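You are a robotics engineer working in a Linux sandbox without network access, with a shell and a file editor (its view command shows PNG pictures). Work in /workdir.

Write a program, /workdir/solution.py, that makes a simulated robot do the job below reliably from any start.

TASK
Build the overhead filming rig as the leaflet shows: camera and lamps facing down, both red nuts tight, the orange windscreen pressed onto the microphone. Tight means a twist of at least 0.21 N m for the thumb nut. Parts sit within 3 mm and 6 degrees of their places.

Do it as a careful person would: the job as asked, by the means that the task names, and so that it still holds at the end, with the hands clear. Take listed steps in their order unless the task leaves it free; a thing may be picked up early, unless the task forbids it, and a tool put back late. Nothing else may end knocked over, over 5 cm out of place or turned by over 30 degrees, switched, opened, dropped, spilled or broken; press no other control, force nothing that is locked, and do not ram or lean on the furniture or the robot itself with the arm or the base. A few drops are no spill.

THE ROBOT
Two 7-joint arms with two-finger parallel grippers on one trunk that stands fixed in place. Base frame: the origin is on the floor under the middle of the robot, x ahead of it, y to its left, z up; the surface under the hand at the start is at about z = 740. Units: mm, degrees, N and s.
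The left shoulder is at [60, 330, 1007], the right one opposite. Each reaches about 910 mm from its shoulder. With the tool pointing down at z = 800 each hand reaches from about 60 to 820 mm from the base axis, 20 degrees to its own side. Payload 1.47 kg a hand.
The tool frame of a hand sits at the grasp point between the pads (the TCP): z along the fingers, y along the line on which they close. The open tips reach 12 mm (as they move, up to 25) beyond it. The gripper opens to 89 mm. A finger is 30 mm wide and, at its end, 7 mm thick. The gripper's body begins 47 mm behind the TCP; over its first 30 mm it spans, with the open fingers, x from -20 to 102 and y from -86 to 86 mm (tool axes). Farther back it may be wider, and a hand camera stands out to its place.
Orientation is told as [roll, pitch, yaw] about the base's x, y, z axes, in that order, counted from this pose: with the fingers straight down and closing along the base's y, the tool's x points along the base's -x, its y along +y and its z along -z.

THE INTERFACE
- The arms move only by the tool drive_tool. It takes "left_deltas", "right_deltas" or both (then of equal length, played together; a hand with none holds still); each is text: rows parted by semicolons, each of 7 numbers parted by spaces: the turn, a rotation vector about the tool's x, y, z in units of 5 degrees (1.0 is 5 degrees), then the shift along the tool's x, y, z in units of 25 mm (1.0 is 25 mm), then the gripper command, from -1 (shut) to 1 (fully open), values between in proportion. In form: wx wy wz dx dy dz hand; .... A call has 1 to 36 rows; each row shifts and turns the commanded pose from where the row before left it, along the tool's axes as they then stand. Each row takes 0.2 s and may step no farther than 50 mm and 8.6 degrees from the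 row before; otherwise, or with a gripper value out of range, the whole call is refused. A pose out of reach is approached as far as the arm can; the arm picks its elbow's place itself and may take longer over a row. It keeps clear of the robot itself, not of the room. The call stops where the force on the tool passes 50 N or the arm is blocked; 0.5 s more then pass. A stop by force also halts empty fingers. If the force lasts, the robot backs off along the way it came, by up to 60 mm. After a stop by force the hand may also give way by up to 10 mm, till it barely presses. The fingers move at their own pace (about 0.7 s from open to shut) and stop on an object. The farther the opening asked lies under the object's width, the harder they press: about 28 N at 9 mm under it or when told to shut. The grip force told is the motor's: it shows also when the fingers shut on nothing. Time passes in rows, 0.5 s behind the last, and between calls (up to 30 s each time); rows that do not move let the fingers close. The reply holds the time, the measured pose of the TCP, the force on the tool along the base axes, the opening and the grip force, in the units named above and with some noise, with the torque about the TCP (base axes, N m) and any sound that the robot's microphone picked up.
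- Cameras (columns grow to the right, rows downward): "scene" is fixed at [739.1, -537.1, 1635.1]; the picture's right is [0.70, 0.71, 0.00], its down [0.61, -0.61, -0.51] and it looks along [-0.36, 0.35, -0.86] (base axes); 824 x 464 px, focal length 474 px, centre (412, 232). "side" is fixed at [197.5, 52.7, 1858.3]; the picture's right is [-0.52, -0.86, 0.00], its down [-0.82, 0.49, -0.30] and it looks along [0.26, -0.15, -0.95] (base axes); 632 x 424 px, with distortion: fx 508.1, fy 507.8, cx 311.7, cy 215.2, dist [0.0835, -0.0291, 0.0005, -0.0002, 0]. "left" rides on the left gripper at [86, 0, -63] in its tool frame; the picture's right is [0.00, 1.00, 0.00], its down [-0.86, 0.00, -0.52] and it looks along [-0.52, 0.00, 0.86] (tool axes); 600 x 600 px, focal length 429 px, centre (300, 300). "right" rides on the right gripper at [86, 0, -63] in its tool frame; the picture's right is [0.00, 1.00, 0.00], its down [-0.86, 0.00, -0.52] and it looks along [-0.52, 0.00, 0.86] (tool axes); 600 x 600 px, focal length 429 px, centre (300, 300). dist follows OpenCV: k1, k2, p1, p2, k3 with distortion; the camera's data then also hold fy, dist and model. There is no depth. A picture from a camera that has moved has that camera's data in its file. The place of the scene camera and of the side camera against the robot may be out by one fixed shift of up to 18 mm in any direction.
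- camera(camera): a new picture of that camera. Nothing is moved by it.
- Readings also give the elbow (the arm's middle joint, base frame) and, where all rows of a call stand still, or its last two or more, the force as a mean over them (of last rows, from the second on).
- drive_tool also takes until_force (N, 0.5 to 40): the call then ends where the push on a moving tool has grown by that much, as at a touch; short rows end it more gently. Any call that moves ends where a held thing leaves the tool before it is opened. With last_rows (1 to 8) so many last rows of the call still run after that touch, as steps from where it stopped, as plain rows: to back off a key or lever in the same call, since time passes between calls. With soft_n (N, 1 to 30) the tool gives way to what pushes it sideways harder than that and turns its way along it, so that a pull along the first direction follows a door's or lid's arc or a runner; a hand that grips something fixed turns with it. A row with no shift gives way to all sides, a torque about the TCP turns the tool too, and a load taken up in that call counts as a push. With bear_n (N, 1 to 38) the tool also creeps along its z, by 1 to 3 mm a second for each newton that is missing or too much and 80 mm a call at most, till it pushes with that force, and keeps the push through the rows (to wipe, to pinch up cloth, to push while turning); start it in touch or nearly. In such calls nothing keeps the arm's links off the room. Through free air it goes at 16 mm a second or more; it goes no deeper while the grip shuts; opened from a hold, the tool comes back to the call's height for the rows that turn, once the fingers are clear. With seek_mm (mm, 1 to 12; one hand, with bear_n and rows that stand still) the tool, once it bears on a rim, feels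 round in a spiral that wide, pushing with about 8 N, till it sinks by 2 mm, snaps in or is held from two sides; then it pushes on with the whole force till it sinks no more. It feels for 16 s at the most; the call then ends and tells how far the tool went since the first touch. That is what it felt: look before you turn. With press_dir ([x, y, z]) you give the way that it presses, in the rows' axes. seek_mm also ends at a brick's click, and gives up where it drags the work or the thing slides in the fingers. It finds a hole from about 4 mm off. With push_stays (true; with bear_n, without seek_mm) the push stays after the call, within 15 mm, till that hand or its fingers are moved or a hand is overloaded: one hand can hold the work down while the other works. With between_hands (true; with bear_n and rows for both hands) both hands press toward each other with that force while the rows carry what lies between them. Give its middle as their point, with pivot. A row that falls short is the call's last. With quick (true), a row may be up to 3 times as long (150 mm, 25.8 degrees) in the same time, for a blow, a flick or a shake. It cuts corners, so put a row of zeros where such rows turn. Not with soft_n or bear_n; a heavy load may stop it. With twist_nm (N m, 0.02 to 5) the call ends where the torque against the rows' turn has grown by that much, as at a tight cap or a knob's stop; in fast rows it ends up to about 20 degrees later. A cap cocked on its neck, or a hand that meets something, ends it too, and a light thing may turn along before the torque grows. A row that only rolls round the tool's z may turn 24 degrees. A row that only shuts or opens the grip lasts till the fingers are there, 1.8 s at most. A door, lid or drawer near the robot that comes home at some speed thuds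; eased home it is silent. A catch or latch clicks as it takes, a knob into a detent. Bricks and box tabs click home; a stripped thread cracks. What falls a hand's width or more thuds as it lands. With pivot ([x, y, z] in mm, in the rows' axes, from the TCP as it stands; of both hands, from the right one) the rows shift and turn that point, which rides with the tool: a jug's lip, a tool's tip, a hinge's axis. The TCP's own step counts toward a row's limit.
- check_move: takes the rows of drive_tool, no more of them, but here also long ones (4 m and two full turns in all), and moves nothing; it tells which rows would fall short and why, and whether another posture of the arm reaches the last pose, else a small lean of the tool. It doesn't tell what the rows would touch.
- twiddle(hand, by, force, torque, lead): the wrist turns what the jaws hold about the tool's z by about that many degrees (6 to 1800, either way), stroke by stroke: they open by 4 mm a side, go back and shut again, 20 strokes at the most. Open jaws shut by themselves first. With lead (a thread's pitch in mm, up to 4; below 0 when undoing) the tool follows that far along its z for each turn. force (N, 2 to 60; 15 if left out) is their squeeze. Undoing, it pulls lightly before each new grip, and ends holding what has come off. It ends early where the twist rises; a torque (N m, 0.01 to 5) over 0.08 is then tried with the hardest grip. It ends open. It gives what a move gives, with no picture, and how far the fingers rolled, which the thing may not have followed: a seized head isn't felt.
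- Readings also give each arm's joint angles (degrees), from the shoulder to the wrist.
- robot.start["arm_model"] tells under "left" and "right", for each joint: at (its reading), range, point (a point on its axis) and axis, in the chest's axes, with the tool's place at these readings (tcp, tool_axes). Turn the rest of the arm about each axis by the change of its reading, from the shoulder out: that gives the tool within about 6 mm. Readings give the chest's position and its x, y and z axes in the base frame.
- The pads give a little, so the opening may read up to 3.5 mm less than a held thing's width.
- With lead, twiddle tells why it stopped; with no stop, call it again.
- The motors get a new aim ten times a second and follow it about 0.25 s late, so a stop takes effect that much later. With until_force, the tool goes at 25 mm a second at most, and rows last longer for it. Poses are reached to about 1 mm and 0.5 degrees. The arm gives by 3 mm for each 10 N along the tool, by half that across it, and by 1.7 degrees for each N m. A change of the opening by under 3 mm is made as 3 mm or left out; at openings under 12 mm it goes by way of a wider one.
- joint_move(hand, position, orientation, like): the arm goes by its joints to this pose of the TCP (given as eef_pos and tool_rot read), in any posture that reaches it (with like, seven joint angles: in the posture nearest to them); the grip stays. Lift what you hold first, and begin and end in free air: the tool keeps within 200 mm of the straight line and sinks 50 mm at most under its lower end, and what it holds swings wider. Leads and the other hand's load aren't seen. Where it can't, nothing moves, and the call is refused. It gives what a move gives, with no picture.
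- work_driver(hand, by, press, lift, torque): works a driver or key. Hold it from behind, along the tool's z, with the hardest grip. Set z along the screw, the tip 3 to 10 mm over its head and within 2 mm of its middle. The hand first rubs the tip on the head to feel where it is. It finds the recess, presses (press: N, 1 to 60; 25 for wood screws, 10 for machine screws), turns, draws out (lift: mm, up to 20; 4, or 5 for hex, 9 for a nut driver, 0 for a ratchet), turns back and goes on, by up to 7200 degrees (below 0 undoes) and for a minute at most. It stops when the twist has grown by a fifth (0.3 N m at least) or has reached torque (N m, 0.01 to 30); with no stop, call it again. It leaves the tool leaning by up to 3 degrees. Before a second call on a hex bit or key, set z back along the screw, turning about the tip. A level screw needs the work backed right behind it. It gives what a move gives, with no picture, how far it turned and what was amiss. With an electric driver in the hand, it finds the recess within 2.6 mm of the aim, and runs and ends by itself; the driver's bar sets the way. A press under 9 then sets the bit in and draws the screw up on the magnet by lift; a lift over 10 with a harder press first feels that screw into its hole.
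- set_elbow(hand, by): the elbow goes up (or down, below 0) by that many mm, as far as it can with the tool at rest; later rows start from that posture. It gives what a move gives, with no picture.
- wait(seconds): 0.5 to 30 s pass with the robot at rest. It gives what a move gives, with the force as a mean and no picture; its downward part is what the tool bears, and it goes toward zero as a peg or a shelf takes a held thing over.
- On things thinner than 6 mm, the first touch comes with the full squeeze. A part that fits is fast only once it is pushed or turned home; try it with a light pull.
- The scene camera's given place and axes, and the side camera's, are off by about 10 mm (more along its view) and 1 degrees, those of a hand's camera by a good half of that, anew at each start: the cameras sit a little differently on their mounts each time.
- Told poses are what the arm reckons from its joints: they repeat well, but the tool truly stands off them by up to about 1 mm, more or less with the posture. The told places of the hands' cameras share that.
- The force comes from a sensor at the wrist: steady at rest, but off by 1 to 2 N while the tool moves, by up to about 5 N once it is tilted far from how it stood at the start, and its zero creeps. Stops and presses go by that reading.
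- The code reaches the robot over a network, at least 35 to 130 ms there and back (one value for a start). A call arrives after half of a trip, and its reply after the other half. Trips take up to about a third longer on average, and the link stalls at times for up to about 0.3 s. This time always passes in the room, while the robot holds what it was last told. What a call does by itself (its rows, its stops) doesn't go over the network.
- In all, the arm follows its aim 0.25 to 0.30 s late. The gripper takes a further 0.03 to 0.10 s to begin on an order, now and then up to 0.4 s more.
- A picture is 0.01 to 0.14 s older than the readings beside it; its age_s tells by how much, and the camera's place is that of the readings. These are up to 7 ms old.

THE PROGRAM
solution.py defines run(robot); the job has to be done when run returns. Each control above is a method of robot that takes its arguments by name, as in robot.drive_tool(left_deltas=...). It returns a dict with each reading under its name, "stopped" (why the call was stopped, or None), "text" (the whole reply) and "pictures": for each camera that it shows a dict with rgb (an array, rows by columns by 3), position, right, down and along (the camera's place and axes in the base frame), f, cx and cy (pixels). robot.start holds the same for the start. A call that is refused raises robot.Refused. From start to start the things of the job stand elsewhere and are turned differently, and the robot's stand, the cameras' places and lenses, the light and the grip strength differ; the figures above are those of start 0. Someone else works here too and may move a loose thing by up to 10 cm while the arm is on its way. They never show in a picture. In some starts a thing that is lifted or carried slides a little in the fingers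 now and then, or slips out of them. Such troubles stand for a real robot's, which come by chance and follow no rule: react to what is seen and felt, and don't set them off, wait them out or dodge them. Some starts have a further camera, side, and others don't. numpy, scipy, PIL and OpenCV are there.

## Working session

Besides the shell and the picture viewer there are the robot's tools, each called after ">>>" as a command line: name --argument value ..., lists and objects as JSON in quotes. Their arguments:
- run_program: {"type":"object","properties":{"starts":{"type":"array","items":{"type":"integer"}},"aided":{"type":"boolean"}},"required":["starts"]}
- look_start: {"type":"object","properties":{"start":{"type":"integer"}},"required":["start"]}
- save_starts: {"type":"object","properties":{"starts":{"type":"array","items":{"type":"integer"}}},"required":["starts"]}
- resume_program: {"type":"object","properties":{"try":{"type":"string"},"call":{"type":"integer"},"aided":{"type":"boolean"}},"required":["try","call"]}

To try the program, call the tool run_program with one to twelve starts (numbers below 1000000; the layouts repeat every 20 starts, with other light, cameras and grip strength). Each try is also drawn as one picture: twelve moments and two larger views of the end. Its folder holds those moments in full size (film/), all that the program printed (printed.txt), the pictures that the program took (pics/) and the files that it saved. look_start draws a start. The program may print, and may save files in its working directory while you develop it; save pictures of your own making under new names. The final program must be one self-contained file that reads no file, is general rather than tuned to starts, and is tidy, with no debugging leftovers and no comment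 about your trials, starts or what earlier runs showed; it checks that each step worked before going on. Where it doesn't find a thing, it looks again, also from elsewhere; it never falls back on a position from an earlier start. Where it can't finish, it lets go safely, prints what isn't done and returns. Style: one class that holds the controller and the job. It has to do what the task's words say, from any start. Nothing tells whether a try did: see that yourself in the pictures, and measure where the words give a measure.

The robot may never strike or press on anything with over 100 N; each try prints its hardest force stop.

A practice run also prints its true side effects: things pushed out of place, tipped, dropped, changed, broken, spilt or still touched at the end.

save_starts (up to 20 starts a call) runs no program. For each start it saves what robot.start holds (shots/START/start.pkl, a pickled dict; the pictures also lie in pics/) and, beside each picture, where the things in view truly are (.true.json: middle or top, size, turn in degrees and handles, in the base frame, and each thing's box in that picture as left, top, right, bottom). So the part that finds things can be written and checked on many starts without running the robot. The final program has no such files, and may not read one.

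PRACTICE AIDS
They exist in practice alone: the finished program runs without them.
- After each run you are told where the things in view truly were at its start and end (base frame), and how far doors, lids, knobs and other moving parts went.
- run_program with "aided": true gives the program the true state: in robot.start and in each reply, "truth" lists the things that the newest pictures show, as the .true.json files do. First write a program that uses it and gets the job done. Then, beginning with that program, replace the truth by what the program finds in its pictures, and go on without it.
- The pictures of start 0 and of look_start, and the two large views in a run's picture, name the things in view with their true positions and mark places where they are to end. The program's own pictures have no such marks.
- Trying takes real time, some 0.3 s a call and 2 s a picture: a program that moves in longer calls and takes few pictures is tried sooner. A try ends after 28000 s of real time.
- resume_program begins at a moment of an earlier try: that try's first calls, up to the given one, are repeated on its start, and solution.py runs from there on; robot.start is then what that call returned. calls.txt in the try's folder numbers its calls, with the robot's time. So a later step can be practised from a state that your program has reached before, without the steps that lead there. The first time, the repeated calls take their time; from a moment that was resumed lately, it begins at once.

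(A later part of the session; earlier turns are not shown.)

```bash
cd /workdir; wc -l src/*.py dev/*.py; cat src/a_geometry.py
```

```text
   397 src/a_geometry.py
   405 src/b_vision.py
   806 src/c_job.py
    38 dev/base0.py
    47 dev/base1.py
     7 dev/drops.py
     2 dev/e1.py
     8 dev/e2.py
     7 dev/e3.py
    43 dev/e4.py
     4 dev/e5.py
    15 dev/exam.py
     3 dev/exp_head.py
    55 dev/fitshape.py
    19 dev/held_set.py
    30 dev/kin1.py
    21 dev/m1.py
    26 dev/m2.py
    52 dev/m3.py
    26 dev/m4.py
    67 dev/measure.py
    21 dev/mk.py
     7 dev/off.py
     7 dev/show.py
    25 dev/survey0.py
    24 dev/t1.py
    11 dev/t10.py
    20 dev/t11.py
    20 dev/t12.py
    17 dev/t13.py
    11 dev/t14.py
    36 dev/t15.py
    24 dev/t16.py
    24 dev/t17.py
    15 dev/t18.py
    22 dev/t19.py
    13 dev/t2.py
    16 dev/t20.py
     8 dev/t21.py
    12 dev/t3.py
    16 dev/t4.py
     9 dev/t5.py
    24 dev/t6.py
     9 dev/t7.py
    26 dev/t8.py
    20 dev/t9.py
     9 dev/truth.py
    10 dev/view.py
    35 dev/vis.py
   108 dev/wrap.py
  2677 total
"""Builds the overhead filming rig of the leaflet with both arms.

Every thing is a small set of boxes and cylinders. The same models are fitted
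to the edges in the hand cameras' pictures, and keep the hands off the scene.
Poses are 4 x 4 matrices; units are mm, degrees and N.
"""
import contextlib
import itertools
from types import SimpleNamespace as Record

import cv2
import numpy as np
from scipy.optimize import least_squares
from scipy.spatial import KDTree
from scipy.spatial.transform import Rotation

HANDS = ("left", "right")
SIDE = {"left": 1, "right": -1}
TABLE = 740.0
OPEN = 89.0
CAMERA_TURN = (-31.13, 0, 90)
JOINTS_LOW = np.array([-100, -48, -1, 40, -110, 18, -155])
JOINTS_HIGH = np.array([100, 100, 1, 168, 110, 150, 155])
JOINTS_EASY = np.array([10, 15, 0.1, 25, 30, 15, 70])
SLABS = ("plate", "frame tray", "camera tray", "bridge")
UP = np.array([0.0, 0.0, 1.0])
STANDING = np.array([2.0, 2, 2, 0, 0, 3])


# ---------------------------------------------------------------- geometry

def pose(position=(0, 0, 0), rpy=(0, 0, 0)):
    matrix = np.eye(4)
    matrix[:3, :3] = Rotation.from_euler("xyz", rpy, degrees=True).as_matrix()
    matrix[:3, 3] = position
    return matrix


def spin(turn):
    return pose(rpy=(0, 0, turn))


FINGERS_DOWN = pose(rpy=(0, 180, 0))


def tool_pose(position, rpy):
    return pose(position, rpy) @ FINGERS_DOWN


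def tool_angles(tool):
    return Rotation.from_matrix((tool @ FINGERS_DOWN)[:3, :3]).as_euler("xyz", degrees=True)


def inverse(matrix):
    return np.linalg.inv(matrix)


def apply(matrix, points):
    return np.asarray(points, float) @ matrix[:3, :3].T + matrix[:3, 3]


def shifted(matrix, by):
    return pose(by) @ matrix


def nudged(matrix, step, frame):
    """The pose after a shift and a rotation vector along and about the axes of frame."""
    change = pose(step[:3])
    change[:3, :3] = Rotation.from_rotvec(step[3:], degrees=True).as_matrix()
    return frame @ change @ inverse(frame) @ matrix


def unit(vectors):
    return vectors / np.maximum(np.linalg.norm(vectors, axis=-1, keepdims=True), 1e-9)


def wrap(angle, period=360.0):
    return (angle + period / 2) % period - period / 2


def heading(matrix):
    return np.degrees(np.arctan2(matrix[1, 0], matrix[0, 0]))


def lean(matrix):
    return np.degrees(np.arccos(np.clip(matrix[2, 2], -1, 1)))


def box(a, b, low, high, x=0.0, y=0.0, hole=None, drawn=True):
    return Record(round=False, centre=np.array([x, y, (low + high) / 2]),
                  half=np.array([a, b, (high - low) / 2]), hole=hole, drawn=drawn)


def rod(r, low, high, x=0.0, y=0.0, hole=None, drawn=True):
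    return Record(round=True, centre=np.array([x, y, (low + high) / 2]),
                  half=np.array([r, r, (high - low) / 2]), hole=hole and (hole, hole), drawn=drawn)


def line(start, end):
    """An edge as rows of a point and its tangent."""
    start, end = np.array(start, float), np.array(end, float)
    length = np.linalg.norm(end - start)
    inset = min(1.5 / length, 0.3)
    along = np.linspace(inset, 1 - inset, int(np.clip(length / 2.5, 2, 28)))[:, None]
    return np.hstack([start + (end - start) * along, np.tile(unit(end - start), (len(along), 1))])


def rectangle(a, b, z, x=0.0, y=0.0):
    corners = [(x - a, y - b, z), (x + a, y - b, z), (x + a, y + b, z), (x - a, y + b, z)]
    return np.vstack([line(corners[i - 1], corners[i]) for i in range(4)])


def circle(r, z, x=0.0, y=0.0):
    t = np.linspace(0, 2 * np.pi, int(np.clip(r * 3, 16, 48)), endpoint=False)
    return np.c_[x + r * np.cos(t), y + r * np.sin(t), z + 0 * t, -np.sin(t), np.cos(t), 0 * t]


def turned(edges, rpy):
    return apply(pose(rpy=rpy), edges.reshape(-1, 3)).reshape(-1, 6)


def sharp_edges(solid):
    (x, y, z), (a, b, h) = solid.centre, solid.half
    if solid.round:
        edges = [circle(a, z + h, x, y), circle(a, z - h, x, y)]
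        return edges + ([circle(solid.hole[0], z + h, x, y)] if solid.hole else [])
    edges = [rectangle(a, b, z + h, x, y), rectangle(a, b, z - h, x, y)]
    edges += [line((x + i, y + j, z - h), (x + i, y + j, z + h)) for i in (-a, a) for j in (-b, b)]
    return edges + ([rectangle(*solid.hole, z + h, x, y)] if solid.hole else [])


def outline(shape, eye):
    """All edges of a shape, with its cylinders' flanks as they show from eye."""
    edges = [shape.edges]
    for solid in shape.solids:
        offset = eye[:2] - solid.centre[:2]
        r, _, h = solid.half
        if solid.round and solid.drawn and h > 2 and np.hypot(*offset) > 1.5 * r:
            towards, aside = np.arctan2(offset[1], offset[0]), np.arccos(r / np.hypot(*offset))
            for t in (towards - aside, towards + aside):
                middle = solid.centre + [r * np.cos(t), r * np.sin(t), 0]
                edges.append(line(middle - h * UP, middle + h * UP))
    return np.vstack(edges)


def crossing(origin, rays, half, is_round):
    """Where rays enter and leave an endless upright prism."""
    if is_round:
        a = (rays[:, :2] ** 2).sum(1) + 1e-9
        b = rays[:, :2] @ origin[:2]
        root = np.sqrt(np.maximum(b * b - a * (origin[:2] @ origin[:2] - half[0] ** 2), 0))
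        return (-b - root) / a, (-b + root) / a
    first, second = (-half[:2] - origin[:2]) / rays[:, :2], (half[:2] - origin[:2]) / rays[:, :2]
    return np.minimum(first, second).max(1), np.maximum(first, second).min(1)


def hidden(solids, eye, points, swell):
    """Which points lie behind the solids, each grown by swell."""
    rays = points - eye + 1e-7
    behind = np.zeros(len(points), bool)
    for solid in solids:
        origin, half = eye - solid.centre, solid.half + swell
        enter, leave = crossing(origin, rays, half, solid.round)
        low, high = (-half[2] - origin[2]) / rays[:, 2], (half[2] - origin[2]) / rays[:, 2]
        enter = np.maximum(np.maximum(enter, np.minimum(low, high)), 0)
        leave = np.minimum(np.minimum(leave, np.maximum(low, high)), 1)
        hit = enter < leave
        if solid.hole:
            hole_in, hole_out = crossing(origin, rays, np.array(solid.hole) - swell, solid.round)
            hit &= (hole_in > enter) | (hole_out < leave)
        behind |= hit
    return behind


def distance(solids, points):
    """Signed distance from points to the nearest solid."""
    nearest = np.full(len(points), np.inf)
    for solid in solids:
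        local = np.abs(points - solid.centre)
        across = np.hypot(local[:, :1], local[:, 1:2]) if solid.round else local[:, :2]
        out = np.c_[across - solid.half[:across.shape[1]], local[:, 2] - solid.half[2]]
        gap = np.linalg.norm(np.maximum(out, 0), axis=1) + np.minimum(out.max(1), 0)
        if solid.hole:
            gap = np.maximum(gap, (np.array(solid.hole)[:across.shape[1]] - across).min(1))
        nearest = np.minimum(nearest, gap)
    return nearest


def skin(solids, spacing):
    """Points all over the solids' surfaces."""
    clouds = []
    for solid in solids:
        ticks = [np.linspace(-1, 1, int(np.ceil(2 * h / spacing)) + 1) for h in solid.half]
        grid = np.stack(np.meshgrid(*ticks), -1).reshape(-1, 3)
        grid = grid[np.abs(grid).max(1) > 0.999]
        if solid.round:
            grid[:, :2] = unit(grid[:, :2]) * np.abs(grid[:, :2]).max(1, keepdims=True)
        clouds.append(solid.centre + grid * solid.half)
    return np.vstack(clouds)


def details(solid):
    """Points close together all over a solid, but for the bare top of a broad one."""
    points = skin([solid], 2.5)
    return points[(np.abs(points - solid.centre) > solid.half - 5)[:, :2].any(1) | (solid.half[0] < 100)]


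def shape(solids, period, level, edges=(), stripes=(), tint=(0.02, -0.05), light=(-9, 9), proof=0.48):
    """A model of a thing.

    period: the turn about z that leaves it as it was, 0 if any does. level: the height of the
    edges by which it is searched for. tint and light: its colour, as tints() gives it.
    proof: the share of its edges that a picture must confirm.
    """
    edges = np.vstack([edge for solid in solids if solid.drawn for edge in sharp_edges(solid)] + list(edges))
    stripes = np.vstack([np.empty((0, 6)), *stripes])
    lines, surface = np.vstack([edges, stripes]), skin(solids, 6.0)
    low, high = surface.min(0), surface.max(0)
    return Record(solids=solids, period=period, edges=edges, stripes=stripes, tint=tint, light=light, proof=proof,
                  plan=lines[np.abs(lines[:, 2] - level) < 0.01], surface=surface, fine=skin(solids, 2.5),
                  details=np.vstack([lines[:, :3], *map(details, solids)]),
                  middle=(low + high) / 2, half=(high - low) / 2)


def tray(fittings):
    walls = [box(120, 165, 0, 4, drawn=False), box(120, 165, 0, 16, hole=(116, 161), drawn=False)]
    return shape(walls + fittings, 360, 16, [rectangle(119, 164, 16)], proof=0.33)


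SHAPES = {
    "plate": shape(
        [box(150, 100, -16, 0, drawn=False),
         box(16.4, 16.4, 0, 32, 125, 25, (10.3, 10.3), False),
         box(16.4, 16.4, 0, 32, -125, 25, (10.3, 10.3), False),
         rod(12.9, 0, 24, 100, -70, 7.4, False), box(34.6, 14.6, 0, 16, -95, -70, (30.4, 10.4), False)],
        360, 0.3,
        [rectangle(16.4, 16.4, 32, 125, 25), rectangle(16.4, 16.4, 32, -125, 25),
         circle(12.9, 24, 100, -70), rectangle(34.6, 14.6, 16, -95, -70)],
        [rectangle(93.76, 52.25, 0.3, 0, 25)]),
    "frame tray": tray([box(15, 15, 4, 29, 85, 110, (11, 11)), box(15, 15, 4, 29, 20, 110, (11, 11)),
                        rod(12, 4, 24, 85, 20, 8), box(30, 4, 4, 14, -65, 100), box(30, 4, 4, 14, -65, -100)]),
    "camera tray": tray([box(22, 11, 4, 12, 60, -105, (19, 8)), rod(18, 4, 16, -55, -105, 14, False)]),
    "microphone": shape([rod(7, 1.5, 60.3), rod(9, 60.3, 63.1), rod(6, 63.1, 77.8), rod(4.5, 0, 80)], 0, 63.1,
                        proof=0.33),
    "recorder": shape([box(29.5, 9.85, 1.5, 50.7), box(28.6, 8.9, 0, 52)], 180, 50.7,
                      [turned(mark, (90, 0, turn)) for turn in (0, 180)
                       for mark in (rectangle(15, 12, 9.85, -9, 32), circle(5.7, 9.85, 16, 32))], tint=(-0.47, -0.36)),
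    "windscreen": shape([rod(13.6, 0, 25.4), rod(10, 20, 31.4), rod(5, 20, 34.4)], 0, 25.4, tint=(0.63, -0.82)),
    "post": shape([box(9.9, 9.9, 1.2, 160), rod(3.8, 160, 176.8), rod(3, 0, 178)], 90, 160),
    "bridge": shape([box(142.9, 26.8, 0, 8), box(34.5, 24.5, 8, 17.2, hole=(32.4, 22.4))], 180, 8,
                    [circle(r, 8, x) for x, r in ((-125, 4.6), (-70, 17.5), (0, 13.5), (70, 17.5), (125, 4.6))],
                    tint=(-0.55, 0.44)),
    "nut": shape([rod(14.6, 0.4, 15.1), rod(13.3, 0, 17)], 0, 17, [circle(5, 0), circle(3.6, 0)], tint=(0.95, -0.14)),
    "diffuser": shape([rod(16.9, 2, 16.2), rod(15.4, 0, 9), rod(21, 16.2, 25.2, hole=15.4)], 0, 25.2,
                      [circle(14, 23.7)], light=(0.45, 9)),
    "lamp": shape([rod(12.9, 1.5, 16.3), rod(11.4, 0, 20), rod(20, 16.3, 38.6), rod(18.9, 20, 40)], 0, 40,
                  stripes=[circle(20, z) for z in (22.4, 27.4, 32.4)], light=(-9, 0.45)),
    "camera": shape([rod(12.5, 0, 12), box(29.8, 19.9, 12, 29.8), box(21.4, 10.4, 29.8, 42, hole=(18.7, 7.8))], 180, 42),
    "battery": shape([box(16.5, 6, 0, 30)], 180, 30, tint=(0.25, -1.0)),
}


def finger_reach(width):
    """How far the fingertips stand beyond the TCP at this opening."""
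    return np.sqrt(55.0 ** 2 - (width / 2 - 9) ** 2) - 30.0


def finger_solids(width):
    tip, y = finger_reach(width), width / 2
    return [solid for s in (-1, 1) for solid in (
        box(15, 3.3, tip - 40, tip, y=s * (y + 3.3)),
        box(9, 3.5, tip - 40, tip - 9, y=s * (y + 10)),
        box(13, 10, tip - 56, tip - 38, y=s * (y + 10)))]


def body_solids(width):
    knuckle = 52 + 0.39 * width
    return [box(8, knuckle, -85, finger_reach(width) - 58), box(22, 50, -90, -46), box(36, 50, -150, -90),
            rod(50, -290, -150), box(18, 14, -97, -60, x=93), box(25, 6, -128, -85, x=58),
            box(14, 17, -118, -79, x=-43)]


def finger_edges(width):
    """The edges of the fingers that stand out against the background in the hand's camera."""
    tip, y = finger_reach(width) - 1.5, width / 2
    return np.vstack([edge for s in (-1, 1) for edge in (
        line((-12, s * y, tip), (12, s * y, tip)),
        line((-14.5, s * y, tip - 3), (-14.5, s * y, tip - 28)),
        line((15, s * (y + 7.7), tip - 2), (15, s * (y + 7.7), tip - 12)),
        line((15, s * (y + 3), tip), (15, s * (y + 6), tip)))])


def make(kind, place):
    return Record(kind=kind, shape=SHAPES[kind], pose=place, base=None)


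def middle_of(thing):
    return apply(thing.pose, thing.shape.middle)


def upper_side(thing):
    """Points on the faces of a thing that look up."""
    solids, points, up = thing.shape.solids, thing.shape.fine, thing.pose[2, :3]
    points = points[(distance(solids, points - 2 * up) < -1.5) & (distance(solids, points + 2 * up) > 1.5)]
    return apply(thing.pose, points[::len(points) // 200 + 1])


def room(points, scene, limit=40.0):
    """Distance from points to the nearest thing, up to limit."""
    nearest = np.full(len(points), limit)
    for thing in scene:
        local = apply(inverse(thing.pose), points)
        near = (np.abs(local - thing.shape.middle) < thing.shape.half + limit).all(1)
        nearest[near] = np.minimum(nearest[near], distance(thing.shape.solids, local[near]))
    return nearest


def ground(points, scene):
    """The points, each let down onto the table, a tray's floor, the plate or the bridge."""
    landed = points * [1, 1, 0] + TABLE * UP
    for thing in scene:
        if thing.kind in SLABS:
            slab = thing.shape.solids[0]
            local = apply(inverse(thing.pose), points)
            over = (np.abs(local[..., :2]) < slab.half[:2]).all(-1) & (local[..., 2] > 0)
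            landed[over, 2] = np.maximum(landed[over, 2], thing.pose[2, 3] + slab.centre[2] + slab.half[2])
    return landed


def resting(model, turn, spot):
    """The pose of a shape, turned like turn, with its middle over spot and its lowest point at spot's height."""
    offset = apply(turn, model.middle)
    offset[2] = apply(turn, model.surface)[:, 2].min()
    return shifted(turn, spot - offset)


def alike(model, place):
    """The poses that leave a shape just as it is at place."""
    return [place @ spin(turn) for turn in np.arange(0, 360, model.period or 15)]


def spun_towards(model, place, turn):
    """Of those poses, the one nearest to a spin by turn."""
    return place @ spin(turn - wrap(turn, model.period or 0.1))


def straight(start, goal, stride, swing=6.0):
    """Poses from start to goal, at most stride mm and swing degrees apart."""
    change = inverse(start) @ goal
    step = np.r_[change[:3, 3], Rotation.from_matrix(change[:3, :3]).as_rotvec(degrees=True)]
    count = int(max(np.linalg.norm(step[:3]) / stride, np.linalg.norm(step[3:]) / swing)) + 1
    return [nudged(start, step * (k + 1) / count, start) for k in range(count)]


# ---------------------------------------------------------------- arms

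def linkage(arm, joints):
    """For rows of joint angles: a point on each joint's axis, the axes and the tool's pose."""
    frames, points, axes = np.tile(arm.chest, (len(joints), 1, 1)), [], []
    for point, axis, turns in zip(arm.points, arm.axes, (joints - arm.at).T):
        points.append(frames[:, :3, :3] @ point + frames[:, :3, 3])
        axes.append(frames[:, :3, :3] @ axis)
        steps = np.tile(np.eye(4), (len(joints), 1, 1))
        steps[:, :3, :3] = Rotation.from_rotvec(np.outer(turns, axis), degrees=True).as_matrix()
        steps[:, :3, 3] = point - steps[:, :3, :3] @ point
        frames = frames @ steps
    return np.stack(points, 1), np.stack(axes, 1), frames @ arm.tool


def postures(arm, tools):
    """Joint angles with the elbow on top for tool poses, and their strain: infinite out of reach."""
    tools = np.array(tools)
    wrist = tools[:, :3, 3] - 200 * tools[:, :3, 2] - arm.shoulder
    bearing = np.degrees(np.arctan2(wrist[:, 1], wrist[:, 0]))
    twist = wrap(np.degrees(np.arctan2(-tools[:, 0, 1], tools[:, 1, 1])) - 180 - bearing)
    joints = np.tile([0.0, 10, 0, 100, 0, 70, 0], (len(tools), 1))
    joints[:, 0], joints[:, 6] = -arm.side * bearing, arm.side * twist
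    free = [0, 1, 3, 4, 5, 6]
    for _ in range(25):
        points, axes, reached = linkage(arm, joints)
        turn = Rotation.from_matrix(tools[:, :3, :3] @ reached[:, :3, :3].transpose(0, 2, 1)).as_rotvec()
        error = np.c_[tools[:, :3, 3] - reached[:, :3, 3], 200 * turn]
        if np.abs(error).max() < 0.02:
            break
        rates = np.dstack([np.cross(axes, reached[:, None, :3, 3] - points), 200 * axes])[:, free]
        step = np.linalg.solve(rates @ rates.transpose(0, 2, 1) + 20 * np.eye(6), rates @ error[..., None])[..., 0]
        joints[:, free] += np.degrees(step) / np.maximum(np.abs(step).max(1, keepdims=True) / 0.4, 1)
    slack = np.minimum(joints - JOINTS_LOW, JOINTS_HIGH - joints)
    strain = (np.maximum(1 - slack / JOINTS_EASY, 0) ** 2).sum(1)
    return joints, np.where((slack.min(1) > 0) & (np.abs(error).max(1) < 0.5), strain, np.inf)


def sweep(arm, waypoints):
    """Tool poses close together along straight lines in joint space."""
    legs = [np.linspace(start, end, int(np.abs((end - start) * [1, 1, 1, 1, 0.6, 0.6, 0.4]).max() / 2.5) + 2)
            for start, end in zip(waypoints, waypoints[1:])]
    return linkage(arm, np.vstack(legs))[2]
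```

```bash
cd /workdir; cat src/b_vision.py
```

```text
# ---------------------------------------------------------------- vision

def project(view, points):
    local = apply(inverse(view.camera), points)
    return local[..., :2] / np.maximum(local[..., 2:], 1.0) * view.focal + view.centre


def lookup(image, pixels):
    rows = pixels.reshape(-1, pixels.shape[-2], 2).astype(np.float32)
    return cv2.remap(image, rows, None, cv2.INTER_LINEAR).reshape(*pixels.shape[:-1], -1)


def normals(view, points, tangents):
    """The pixels of edge points, and the directions across the edge there."""
    pixels = project(view, points)
    return pixels, unit(project(view, points + tangents) - pixels)[..., ::-1] * [-1, 1]


def doubled(directions):
    x, y = directions[..., 0], directions[..., 1]
    return np.stack([x * x - y * y, 2 * x * y], -1)


def edge_field(image):
    """Per pixel, a vector of length 0 to 1 at twice the angle of the colour gradient."""
    slopes = np.stack([cv2.Sobel(image, cv2.CV_32F, *order, scale=0.125) for order in ((1, 0), (0, 1))], -1)
    field = doubled(slopes).mean(2)
    energy = np.linalg.norm(field, axis=2, keepdims=True)
    return field / (energy + 6 + 6 * np.median(energy[energy > 0]))


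def in_sight(view, points, scene):
    """Which points the view shows, with the scene's things and the fingers in the way."""
    clear = (np.abs(project(view, points) - view.centre) < view.centre - 5).all(1)
    blockers = [(thing.shape.solids, thing.pose, -0.3) for thing in scene]
    for solids, place, swell in blockers + [(finger_solids(view.width), view.tool, 1.2)]:
        local = inverse(place)
        clear[clear] = ~hidden(solids, apply(local, view.camera[:3, 3]), apply(local, points[clear]), swell)
    return clear


def seen_edges(view, thing, scene):
    """The thing's visible edges in its own frame; a last column marks printed stripes."""
    edges = outline(thing.shape, apply(inverse(thing.pose), view.camera[:3, 3]))
    edges = np.c_[np.vstack([edges, thing.shape.stripes]), np.repeat([0, 1], [len(edges), len(thing.shape.stripes)])]
    return edges[in_sight(view, apply(thing.pose, edges[:, :3]), scene + [thing])]


def edge_offsets(view, pixels, across, stripe, reach):
    """How far across each pixel the nearest edge lies, and how strong it is."""
    ticks = np.arange(-np.ceil(reach) - 3.5, np.ceil(reach) + 3.6, 0.5)
    samples = pixels[:, None] + ticks[:, None] * across[:, None]
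    along = across[:, None, ::-1] * [1, -1]
    profile = np.mean([lookup(view.image, samples + k * along) for k in (-1.5, 0, 1.5)], 0)
    step = np.linalg.norm(profile[:, 7:-5] - profile[:, 5:-7], axis=2) / np.sqrt(3)
    ridge = (profile[:, 6:-6] - (profile[:, :-12] + profile[:, 12:]) / 2).mean(2)
    response, ticks = np.maximum(np.where(stripe[:, None], ridge, step), 0), ticks[7:-7]
    before, here, after = response[:, :-2], response[:, 1:-1], response[:, 2:]
    merit = ((here >= before) & (here > after)) * np.sqrt(here) * np.exp(-(ticks / reach) ** 2)
    best = np.arange(len(pixels)), merit.argmax(1)
    bend = np.minimum(before[best] - 2 * here[best] + after[best], -1e-6)
    return ticks[best[1]] + 0.25 * (before[best] - after[best]) / bend, here[best] * (merit.max(1) > 0)


def measure(view, thing, edges, reach):
    points = apply(thing.pose, edges[:, :3])
    pixels, across = normals(view, points, edges[:, 3:6] @ thing.pose[:3, :3].T)
    offsets, strength = edge_offsets(view, pixels, across, edges[:, 6] > 0, reach)
    return points, across, np.where(strength > 0, offsets, 0), strength ** 2 / (strength ** 2 + 9.0)


def refine(thing, views, scene, spread, frame, reaches=(3, 2, 1.5, 1.5)):
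    """Fits the thing's pose to the edges; spread is how far it may be off along and about frame's axes."""
    start, total, axes = thing.pose, np.zeros(6), frame[:3, :3]
    stiffness = np.diag(1 / np.maximum(spread, 1e-3) ** 2)
    visible = [(view, seen_edges(view, thing, scene)) for view in views]
    for reach in reaches:
        matrix, vector = stiffness.copy(), -stiffness @ total
        for view, edges in visible:
            if len(edges):
                points, across, offsets, weight = measure(view, thing, edges, reach)
                pixels = project(view, points)
                slope = np.stack([((project(view, points + a) - pixels) * across).sum(1) for a in axes.T], 1)
                rows = np.c_[slope, np.radians(np.cross(apply(inverse(frame), points), slope))]
                weight = weight * (1 + 8 * edges[:, 6]) / (1 + (3 * offsets / reach) ** 2) / 4
                matrix += rows.T @ (rows * weight[:, None])
                vector += rows.T @ (offsets * weight)
        total += np.linalg.solve(matrix, vector)
        thing.pose = nudged(start, total, frame)


def settle(thing, views, scene, spread, frame):
    """Brings a rough pose near enough for refine, by sampling poses on ever sharper edge fields."""
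    random = np.random.default_rng(0)
    start, mean, scatter = thing.pose, np.zeros(6), np.diag(np.square(spread))
    for blur in (5, 5, 3, 3, 3, 1.5, 1.5, 1.5):
        steps = random.multivariate_normal(mean, scatter, 240)
        turns = Rotation.from_rotvec(steps[:, 3:], degrees=True).as_matrix().transpose(0, 2, 1)
        merit = -0.002 * ((steps / np.maximum(spread, 1e-3)) ** 2).sum(1)
        local = inverse(frame) @ start
        for view in views:
            edges = seen_edges(view, thing, scene)
            edges = edges[::len(edges) // 150 + 1]
            if len(edges) > 5:
                points = apply(frame, apply(local, edges[:, :3]) @ turns + steps[:, None, :3])
                tangents = edges[:, 3:6] @ local[:3, :3].T @ turns @ frame[:3, :3].T
                pixels, across = normals(view, points, tangents)
                field = cv2.GaussianBlur(view.field, (0, 0), blur)
                merit += (lookup(field, pixels) * doubled(across)).sum(2).mean(1) / len(views)
        elite = steps[np.argsort(-merit)[:24]]
        mean, scatter = elite.mean(0), 0.85 * np.cov(elite.T) + 0.15 * scatter
        thing.pose = nudged(start, mean, frame)


def shares(view, points):
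    """For each point, one over the number of those that fall on the same spot of the picture."""
    local = apply(inverse(view.camera), points)
    rays = local[:, :2] / local[:, 2:]
    return 1 / KDTree(rays).query_ball_point(rays, 1.2 / np.abs(local[:, 2]), return_length=True)


def evidence(thing, views, scene):
    """How many of the thing's visible edge points the pictures confirm, and of how many."""
    confirmed, count = 0.0, 0.0
    for view in views:
        edges = seen_edges(view, thing, scene)
        if len(edges):
            points, across, offsets, weight = measure(view, thing, edges, 2.0)
            aligned = (unit(lookup(view.field, project(view, points) + offsets[:, None] * across))
                       * doubled(across)).sum(1) > 0.7
            share = shares(view, points)
            confirmed += share @ (weight * (np.abs(offsets) < 1.2) * (aligned | (edges[:, 6] > 0)))
            count += share.sum()
    return confirmed, count


def support(thing, views, scene):
    confirmed, count = evidence(thing, views, scene)
    return confirmed / (count + 10)


def candidates(model, views, height, centre, radius, count):
    """Upright poses, the base at height, whose plan outline best matches the pictures."""
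    scale = 2.0
    ticks = np.arange(-radius - 200, radius + 200, scale)
    plane = np.stack(np.meshgrid(ticks + centre[0], ticks + centre[1], [height + model.plan[0, 2]]), -1)[:, :, 0]
    field = np.mean([edge_field(lookup(cv2.GaussianBlur(view.image, (0, 0), 1.0), project(view, plane)))
                     for view in views], 0)
    field = cv2.GaussianBlur(field, (0, 0), 1.0)
    extent = np.hypot(*model.plan[:, :2].T).max()
    size = int(extent / scale) + 2
    turns = np.arange(0, min(model.period, 180) or 1, min(12, 300 / extent))
    scores = []
    for turn in turns:
        spin = pose(rpy=(0, 0, turn))[:2, :2]
        cells = np.round(model.plan[:, :2] @ spin.T / scale).astype(int) + size
        template = np.zeros((2 * size + 1, 2 * size + 1, 2), np.float32)
        template[cells[:, 1], cells[:, 0]] = -doubled(model.plan[:, 3:5] @ spin.T)
        scores.append(cv2.matchTemplate(field, template, cv2.TM_CCORR))
    plane, best, which = plane[size:-size, size:-size], np.max(scores, 0), np.argmax(scores, 0)
    best *= cv2.blur(tinted(views, plane, model).astype(np.float32), (17, 17)) > 0.15
    best[np.abs(plane[..., :2] - centre[:2]).max(2) > radius] = -np.inf
    poses = []
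    for _ in range(count):
        peak = np.unravel_index(best.argmax(), best.shape)
        poses.append(pose((*plane[peak][:2], height), (0, 0, turns[which[peak]])))
        best[np.linalg.norm(plane - plane[peak], axis=2) < 12] = -np.inf
    half_turn = pose((*2 * model.plan[:, :2].mean(0), 0), (0, 0, 180))
    return poses + ([place @ half_turn for place in poses] if model.period == 360 else [])


def unexplained(view, scene):
    """The view with the known things and the fingers wiped from its edge field."""
    clouds = [apply(thing.pose, thing.shape.details) for thing in scene]
    pixels = project(view, np.vstack([apply(view.tool, skin(finger_solids(view.width), 2.0)), *clouds]))
    columns, rows = pixels[(np.abs(pixels - view.centre) < view.centre).all(1)].round().astype(int).T
    known = np.zeros(view.field.shape[:2], np.uint8)
    known[rows, columns] = 1
    known = cv2.dilate(known, cv2.getStructuringElement(cv2.MORPH_ELLIPSE, (11, 11)))
    return Record(**{**vars(view), "field": view.field * (1 - known[..., None])})


def stray_spots(model, views, scene, centre, count):
    """Places, the likeliest first, where something of the shape's colour rests that the scene lacks."""
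    plane = ground(np.vstack([table_plane(TABLE + 60), table_plane(TABLE + 400)]), scene)
    middles, corners, sightings = plane + 12 * UP, 0.0, 0.5
    for view in views:
        field = unexplained(view, scene).field
        strength = np.linalg.norm(field, axis=2, keepdims=True)
        field = lookup(cv2.GaussianBlur(np.dstack([field, strength]) * strength, (0, 0), 10), project(view, middles))
        visible = in_sight(view, middles.reshape(-1, 3), scene).reshape(plane.shape[:2])
        corners = corners + visible * np.sqrt(np.maximum(field[..., 2] - np.linalg.norm(field[..., :2], axis=2), 0))
        sightings = sightings + visible
    merit = corners / sightings * np.minimum(cv2.blur(tinted(views, middles, model).astype(np.float32), (7, 7)), 0.3)
    merit /= 1 + (np.linalg.norm((plane - centre)[..., :2], axis=2) / 300) ** 2
    spots = []
    while len(spots) < count and merit.max() > 0:
        spots.append(plane[np.unravel_index(merit.argmax(), merit.shape)])
        merit[np.linalg.norm(plane - spots[-1], axis=2) < 40] = 0
    return spots


def attitudes(model):
    """Turns that show a shape from all sides, the more closely spaced the longer it is."""
    rings = 2 * int(np.clip(model.half.max() / 6, 6, 14))
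    angles = [(yaw, tilt, turn) for tilt in np.linspace(0, 180, rings + 1)
              for yaw in np.linspace(0, 360, max(round(2 * rings * np.sin(np.radians(tilt))), 1), endpoint=False)
              for turn in np.arange(0, model.period or 1, 15 if model.period > 90 else 30)]
    turns = np.tile(np.eye(4), (len(angles), 1, 1))
    turns[:, :3, :3] = Rotation.from_euler("ZYZ", angles, degrees=True).as_matrix()
    return turns


def rough_attitudes(kind, view, spot, count):
    """Unlike poses in which a part that rests near spot best matches the edges in a picture."""
    model, eye = SHAPES[kind], view.camera[:3, 3]
    extent, scale = np.linalg.norm(model.half), view.focal / np.linalg.norm(eye - spot - 15 * UP)
    cell = scale * (0.8 + extent / 60)
    size, reach = int(1.4 * extent * scale / cell), int((20 + 0.9 * extent) * scale / cell)
    ticks = np.arange(-size - reach, size + reach + 1) * cell
    middle = project(view, spot + 15 * UP)
    field = lookup(cv2.GaussianBlur(view.field, (0, 0), 1.2 * cell), middle + np.stack(np.meshgrid(ticks, ticks), -1))
    found = []
    for turn in attitudes(model):
        place = resting(model, turn, spot)
        local_eye, centre = apply(inverse(place), eye), apply(place, model.middle)
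        edges = np.vstack([outline(model, local_eye), model.stripes])
        edges = edges[~hidden(model.solids, local_eye, edges[:, :3], -0.3)]
        pixels, across = normals(view, apply(place, edges[:, :3]), edges[:, 3:] @ turn[:3, :3].T)
        cells = np.clip(np.round((pixels - project(view, centre)) / cell).astype(int) + size, 0, 2 * size)
        template = np.zeros((2 * size + 1, 2 * size + 1, 2), np.float32)
        template[cells[:, 1], cells[:, 0]] = doubled(across)
        _, score, _, peak = cv2.minMaxLoc(cv2.matchTemplate(field, template, cv2.TM_CCORR))
        ray = view.camera[:3, :3] @ np.r_[(middle + (np.array(peak) - reach) * cell - view.centre) / view.focal, 1]
        place = shifted(place, eye + ray * (centre - eye)[2] / ray[2] - centre)
        found.append((score / np.linalg.norm(template), place))
    poses = []
    for _, place in sorted(found, key=lambda entry: -entry[0]):
        if len(poses) < count and all(apart(model, place, other) > 25 for other in poses):
            poses.append(place)
    return poses


def apart(model, first, second):
    """The angle between two attitudes of a shape, leaving out the turns that make no difference."""
    change = inverse(first) @ second
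    return max(lean(change), abs(wrap(heading(change), model.period)) if model.period else 0)


def fitted(kind, place, views, scene, spread):
    """A thing of this kind, fitted to the pictures from a rough pose."""
    thing = make(kind, place)
    settle(thing, views, scene, spread, place @ pose(thing.shape.middle))
    refine(thing, views, scene, np.minimum(spread, 3), thing.pose @ pose(thing.shape.middle))
    return thing


def believable(thing, views, scene):
    """Whether the thing has its colour and leaves the known things their room."""
    overlap = np.mean(room(apply(thing.pose, thing.shape.surface), scene) < -2.5)
    return (overlap < 0.05 and has_its_colour(thing, views, scene)
            and np.mean(room(upper_side(thing) - 3 * UP, scene) < -1) < 0.3)


def stray_part(kind, views, scene, spot, guesses=()):
    """The part that best explains the pictures round spot, in whatever attitude; None if none does."""
    model = SHAPES[kind]
    spread = np.repeat([3.0, min(7.0, 250 / model.half.max())], 3)
    wiped = [unexplained(view, scene) for view in views]

    def best_of(places):
        trials = [fitted(kind, place, views, scene, spread) for place in places]
        trials = [trial for trial in trials if believable(trial, views, scene)]
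        return max(trials, key=lambda trial: np.dot(evidence(trial, wiped, scene), (1, -0.25)), default=None)

    clear = [view for view in wiped if in_sight(view, np.array([spot + 15 * UP]), scene)[0]]
    clear.sort(key=lambda view: np.linalg.norm(project(view, spot) - view.centre))
    part = best_of([*guesses, *(place for view in clear[:2] for place in rough_attitudes(kind, view, spot, 6))])
    if not part:
        return None
    flips = [(1, (0, 0, 0))] + [(share, (180, 0, 0)) for share in (0.6, 1, 1.4)]
    flips += [(1, (0, pitch, 0)) for pitch in (-90, 90) if model.period == 180]
    part = best_of([part.pose @ pose(share * model.middle, rpy) @ pose(-share * model.middle) for share, rpy in flips])
    if part and lean(part.pose) < 20:
        standing = fitted(kind, pose(part.pose[:3, 3], (0, 0, heading(part.pose))), views, scene, STANDING)
        part = standing if support(standing, views, scene) > support(part, views, scene) - 0.05 else part
    return part if part and support(part, views, scene) > 0.42 and support(part, wiped, scene) > 0.2 else None


def tints(view, points):
    """Colours at points: the logs of red and blue over green, and of green over the plate's."""
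    colour = np.log((lookup(view.image, project(view, points)) + 1) / view.grey)
    return np.stack([colour[..., 0] - colour[..., 1], colour[..., 2] - colour[..., 1], colour[..., 1]], -1)


def tinted(views, plane, model):
    return np.any([np.linalg.norm(tints(view, plane)[..., :2] - model.tint, axis=2) < 0.3 for view in views], 0)


def has_its_colour(thing, views, scene):
    model, points = thing.shape, upper_side(thing)
    visible = [(view, points[in_sight(view, points, scene + [thing])]) for view in views]
    seen = [tints(view, spots) for view, spots in visible if len(spots)]
    if not seen:
        return False
    seen = np.vstack(seen)
    middling, bright = np.quantile(seen[:, 2], (0.5, 0.8))
    miss = np.linalg.norm(np.median(seen[:, :2], 0) - model.tint)
    return miss < 0.3 + 0.08 * np.linalg.norm(model.tint) and bright > model.light[0] and middling < model.light[1]


def patches(mask, plane, least):
    """The points of the plane in each connected patch of the mask, largest first."""
    _, labels, stats, _ = cv2.connectedComponentsWithStats(mask.astype(np.uint8))
    areas = stats[1:, cv2.CC_STAT_AREA]
    return [plane[labels == 1 + k] for k in np.argsort(-areas) if areas[k] >= least]


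def table_plane(height):
    return np.stack(np.meshgrid(np.arange(150, 950, 3.0), np.arange(-700, 750, 3.0), [height]), -1)[:, :, 0]


def bridge_poses(views):
    """Rough poses of the bridge, which may lean on a rim, from the blue in the pictures."""
    plane = table_plane(TABLE + 22)
    poses = []
    for patch in patches(tinted(views, plane, SHAPES["bridge"]), plane, 400)[:2]:
        middle, size, turn = cv2.minAreaRect(patch[:, :2].astype(np.float32))
        poses += [pose((*middle, TABLE + 12), (roll, 0, turn + 90 * (size[1] > size[0]))) for roll in (0, -25, 25)]
    return poses


def leaflet(views, scene):
    """The leaflet's leaning face as an obstacle, from where its white foot meets the table."""
    plane = table_plane(TABLE)
    colours = [(tints(view, plane), (np.abs(project(view, plane) - view.centre) < 290).all(2)) for view in views]
    white = [(np.linalg.norm(tint[..., :2], axis=2) < 0.25) & (tint[..., 2] > 0.6) for tint, _ in colours]
    mask = np.any(white, 0) & np.all([w | ~inside for w, (_, inside) in zip(white, colours)], 0)
    mask &= (plane[..., 0] > 560) & (plane[..., 1] < 150)
    mask &= room(plane.reshape(-1, 3), scene).reshape(mask.shape) > 12
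    for patch in patches(mask, plane, 500)[:1]:
        corners = cv2.convexHull(patch[:, :2].astype(np.float32))[:, 0]
        sides = np.roll(corners, -1, 0) - corners
        foot = sides[:, 1].argmin()
        place = pose((*corners[foot], TABLE), (0, 0, np.degrees(np.arctan2(sides[foot, 0], -sides[foot, 1]))))
        local = apply(inverse(place), patch)
        span = local[local[:, 0] < 60, 1]
        face = box(10, np.ptp(span) / 2 + 30, 0, 350, x=10, y=(span.min() + span.max()) / 2)
        return [Record(kind="leaflet", shape=shape([face], 360, 0), pose=place @ pose(rpy=(0, 25, 0)), base=None)]
    return []


def sighting(view, place, edges, reach):
    """Clear edge points of something that stands at place: their model points, pixels and normals."""
    points, across, offsets, weight = measure(view, Record(pose=place), edges, reach)
    pixels = project(view, points) + offsets[:, None] * across
    clear = (weight > 0.8) & (np.abs(pixels - view.centre) < view.centre - 8).all(1)
    return Record(view=view, points=edges[clear, :3], pixels=pixels[clear], across=across[clear])


def mount_by_fingers(views, mount):
    """The shift of the camera on the tool by which the fingers' edges fall on those in the pictures."""
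    edges, ticks = finger_edges(views[0].width), np.arange(-10, 10.1, 0.8)
    shifts = np.stack(np.meshgrid(ticks, ticks, ticks), -1).reshape(-1, 1, 3)
    field = cv2.GaussianBlur(np.mean([view.field for view in views], 0), (0, 0), 2.5)
    lens = Record(camera=mount, focal=views[0].focal, centre=views[0].centre)
    pixels, across = normals(lens, edges[:, :3] - shifts, edges[:, 3:])
    return shifted(mount, shifts[(lookup(field, pixels) * doubled(across)).sum((1, 2)).argmax(), 0])


def hand_eye(stripes, fingers, mount, plate):
    """The camera's pose on the tool and the plate's pose that explain all sightings."""
    def solution(x):
        return mount @ pose(x[:3], x[3:6]), pose(plate[:3, 3] + x[6:9], (0, 0, heading(plate) + x[9]))

    def errors(x):
        camera, place = solution(x)
        misses = [x[:3] / 10, x[3:6], [(place[2, 3] - TABLE - 16) * 0.7]]
        for sight, frame in [(s, place) for s in stripes] + [(s, s.view.tool) for s in fingers]:
            view = Record(camera=sight.view.tool @ camera, focal=sight.view.focal, centre=sight.view.centre)
            misses.append(((project(view, apply(frame, sight.points)) - sight.pixels) * sight.across).sum(1))
        return np.concatenate(misses)

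    fit = least_squares(errors, least_squares(errors, np.zeros(10)).x, loss="soft_l1", f_scale=0.7)
    return (*solution(fit.x), np.median(np.abs(fit.fun)))


def held_pose(kind, taken, latest, view, scene):
    """Where a part sits between the fingers, which may have slid or swung since it was taken or last seen."""
    pads = view.tool @ pose((0, 0, finger_reach(view.width) - 8))
    starts = [(latest, 0, 0.0)] + [(taken, slide, 0.5) for slide in (-6, -3, 0, 3, 6, 9, 12, 16, 20, 25)]
    trials = []
    for place, slide, swing in starts + [(latest, slide, 5.0) for slide in (-5, 0, 5, 10, 15)]:
        trials.append(make(kind, shifted(place, -slide * UP)))
        if swing:
            settle(trials[-1], [view], scene, np.array([1.3 + swing / 4, 0.3, 1.5, 0.3, swing, 0.3]), pads)
        refine(trials[-1], [view], scene, [1, 0.4, 1, 0.4, 0.7 + swing / 6, 0.4], pads)

    def merit(trial):
        changes = [inverse(pads) @ trial.pose @ inverse(place) @ pads for place in (taken, latest)]
        moved = min(np.linalg.norm(change[:3, 3]) + np.degrees(Rotation.from_matrix(change[:3, :3]).magnitude())
                    for change in changes)
        return support(trial, [view], scene) - 0.012 * min(moved, 18)

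    return max(trials, key=merit).pose
```

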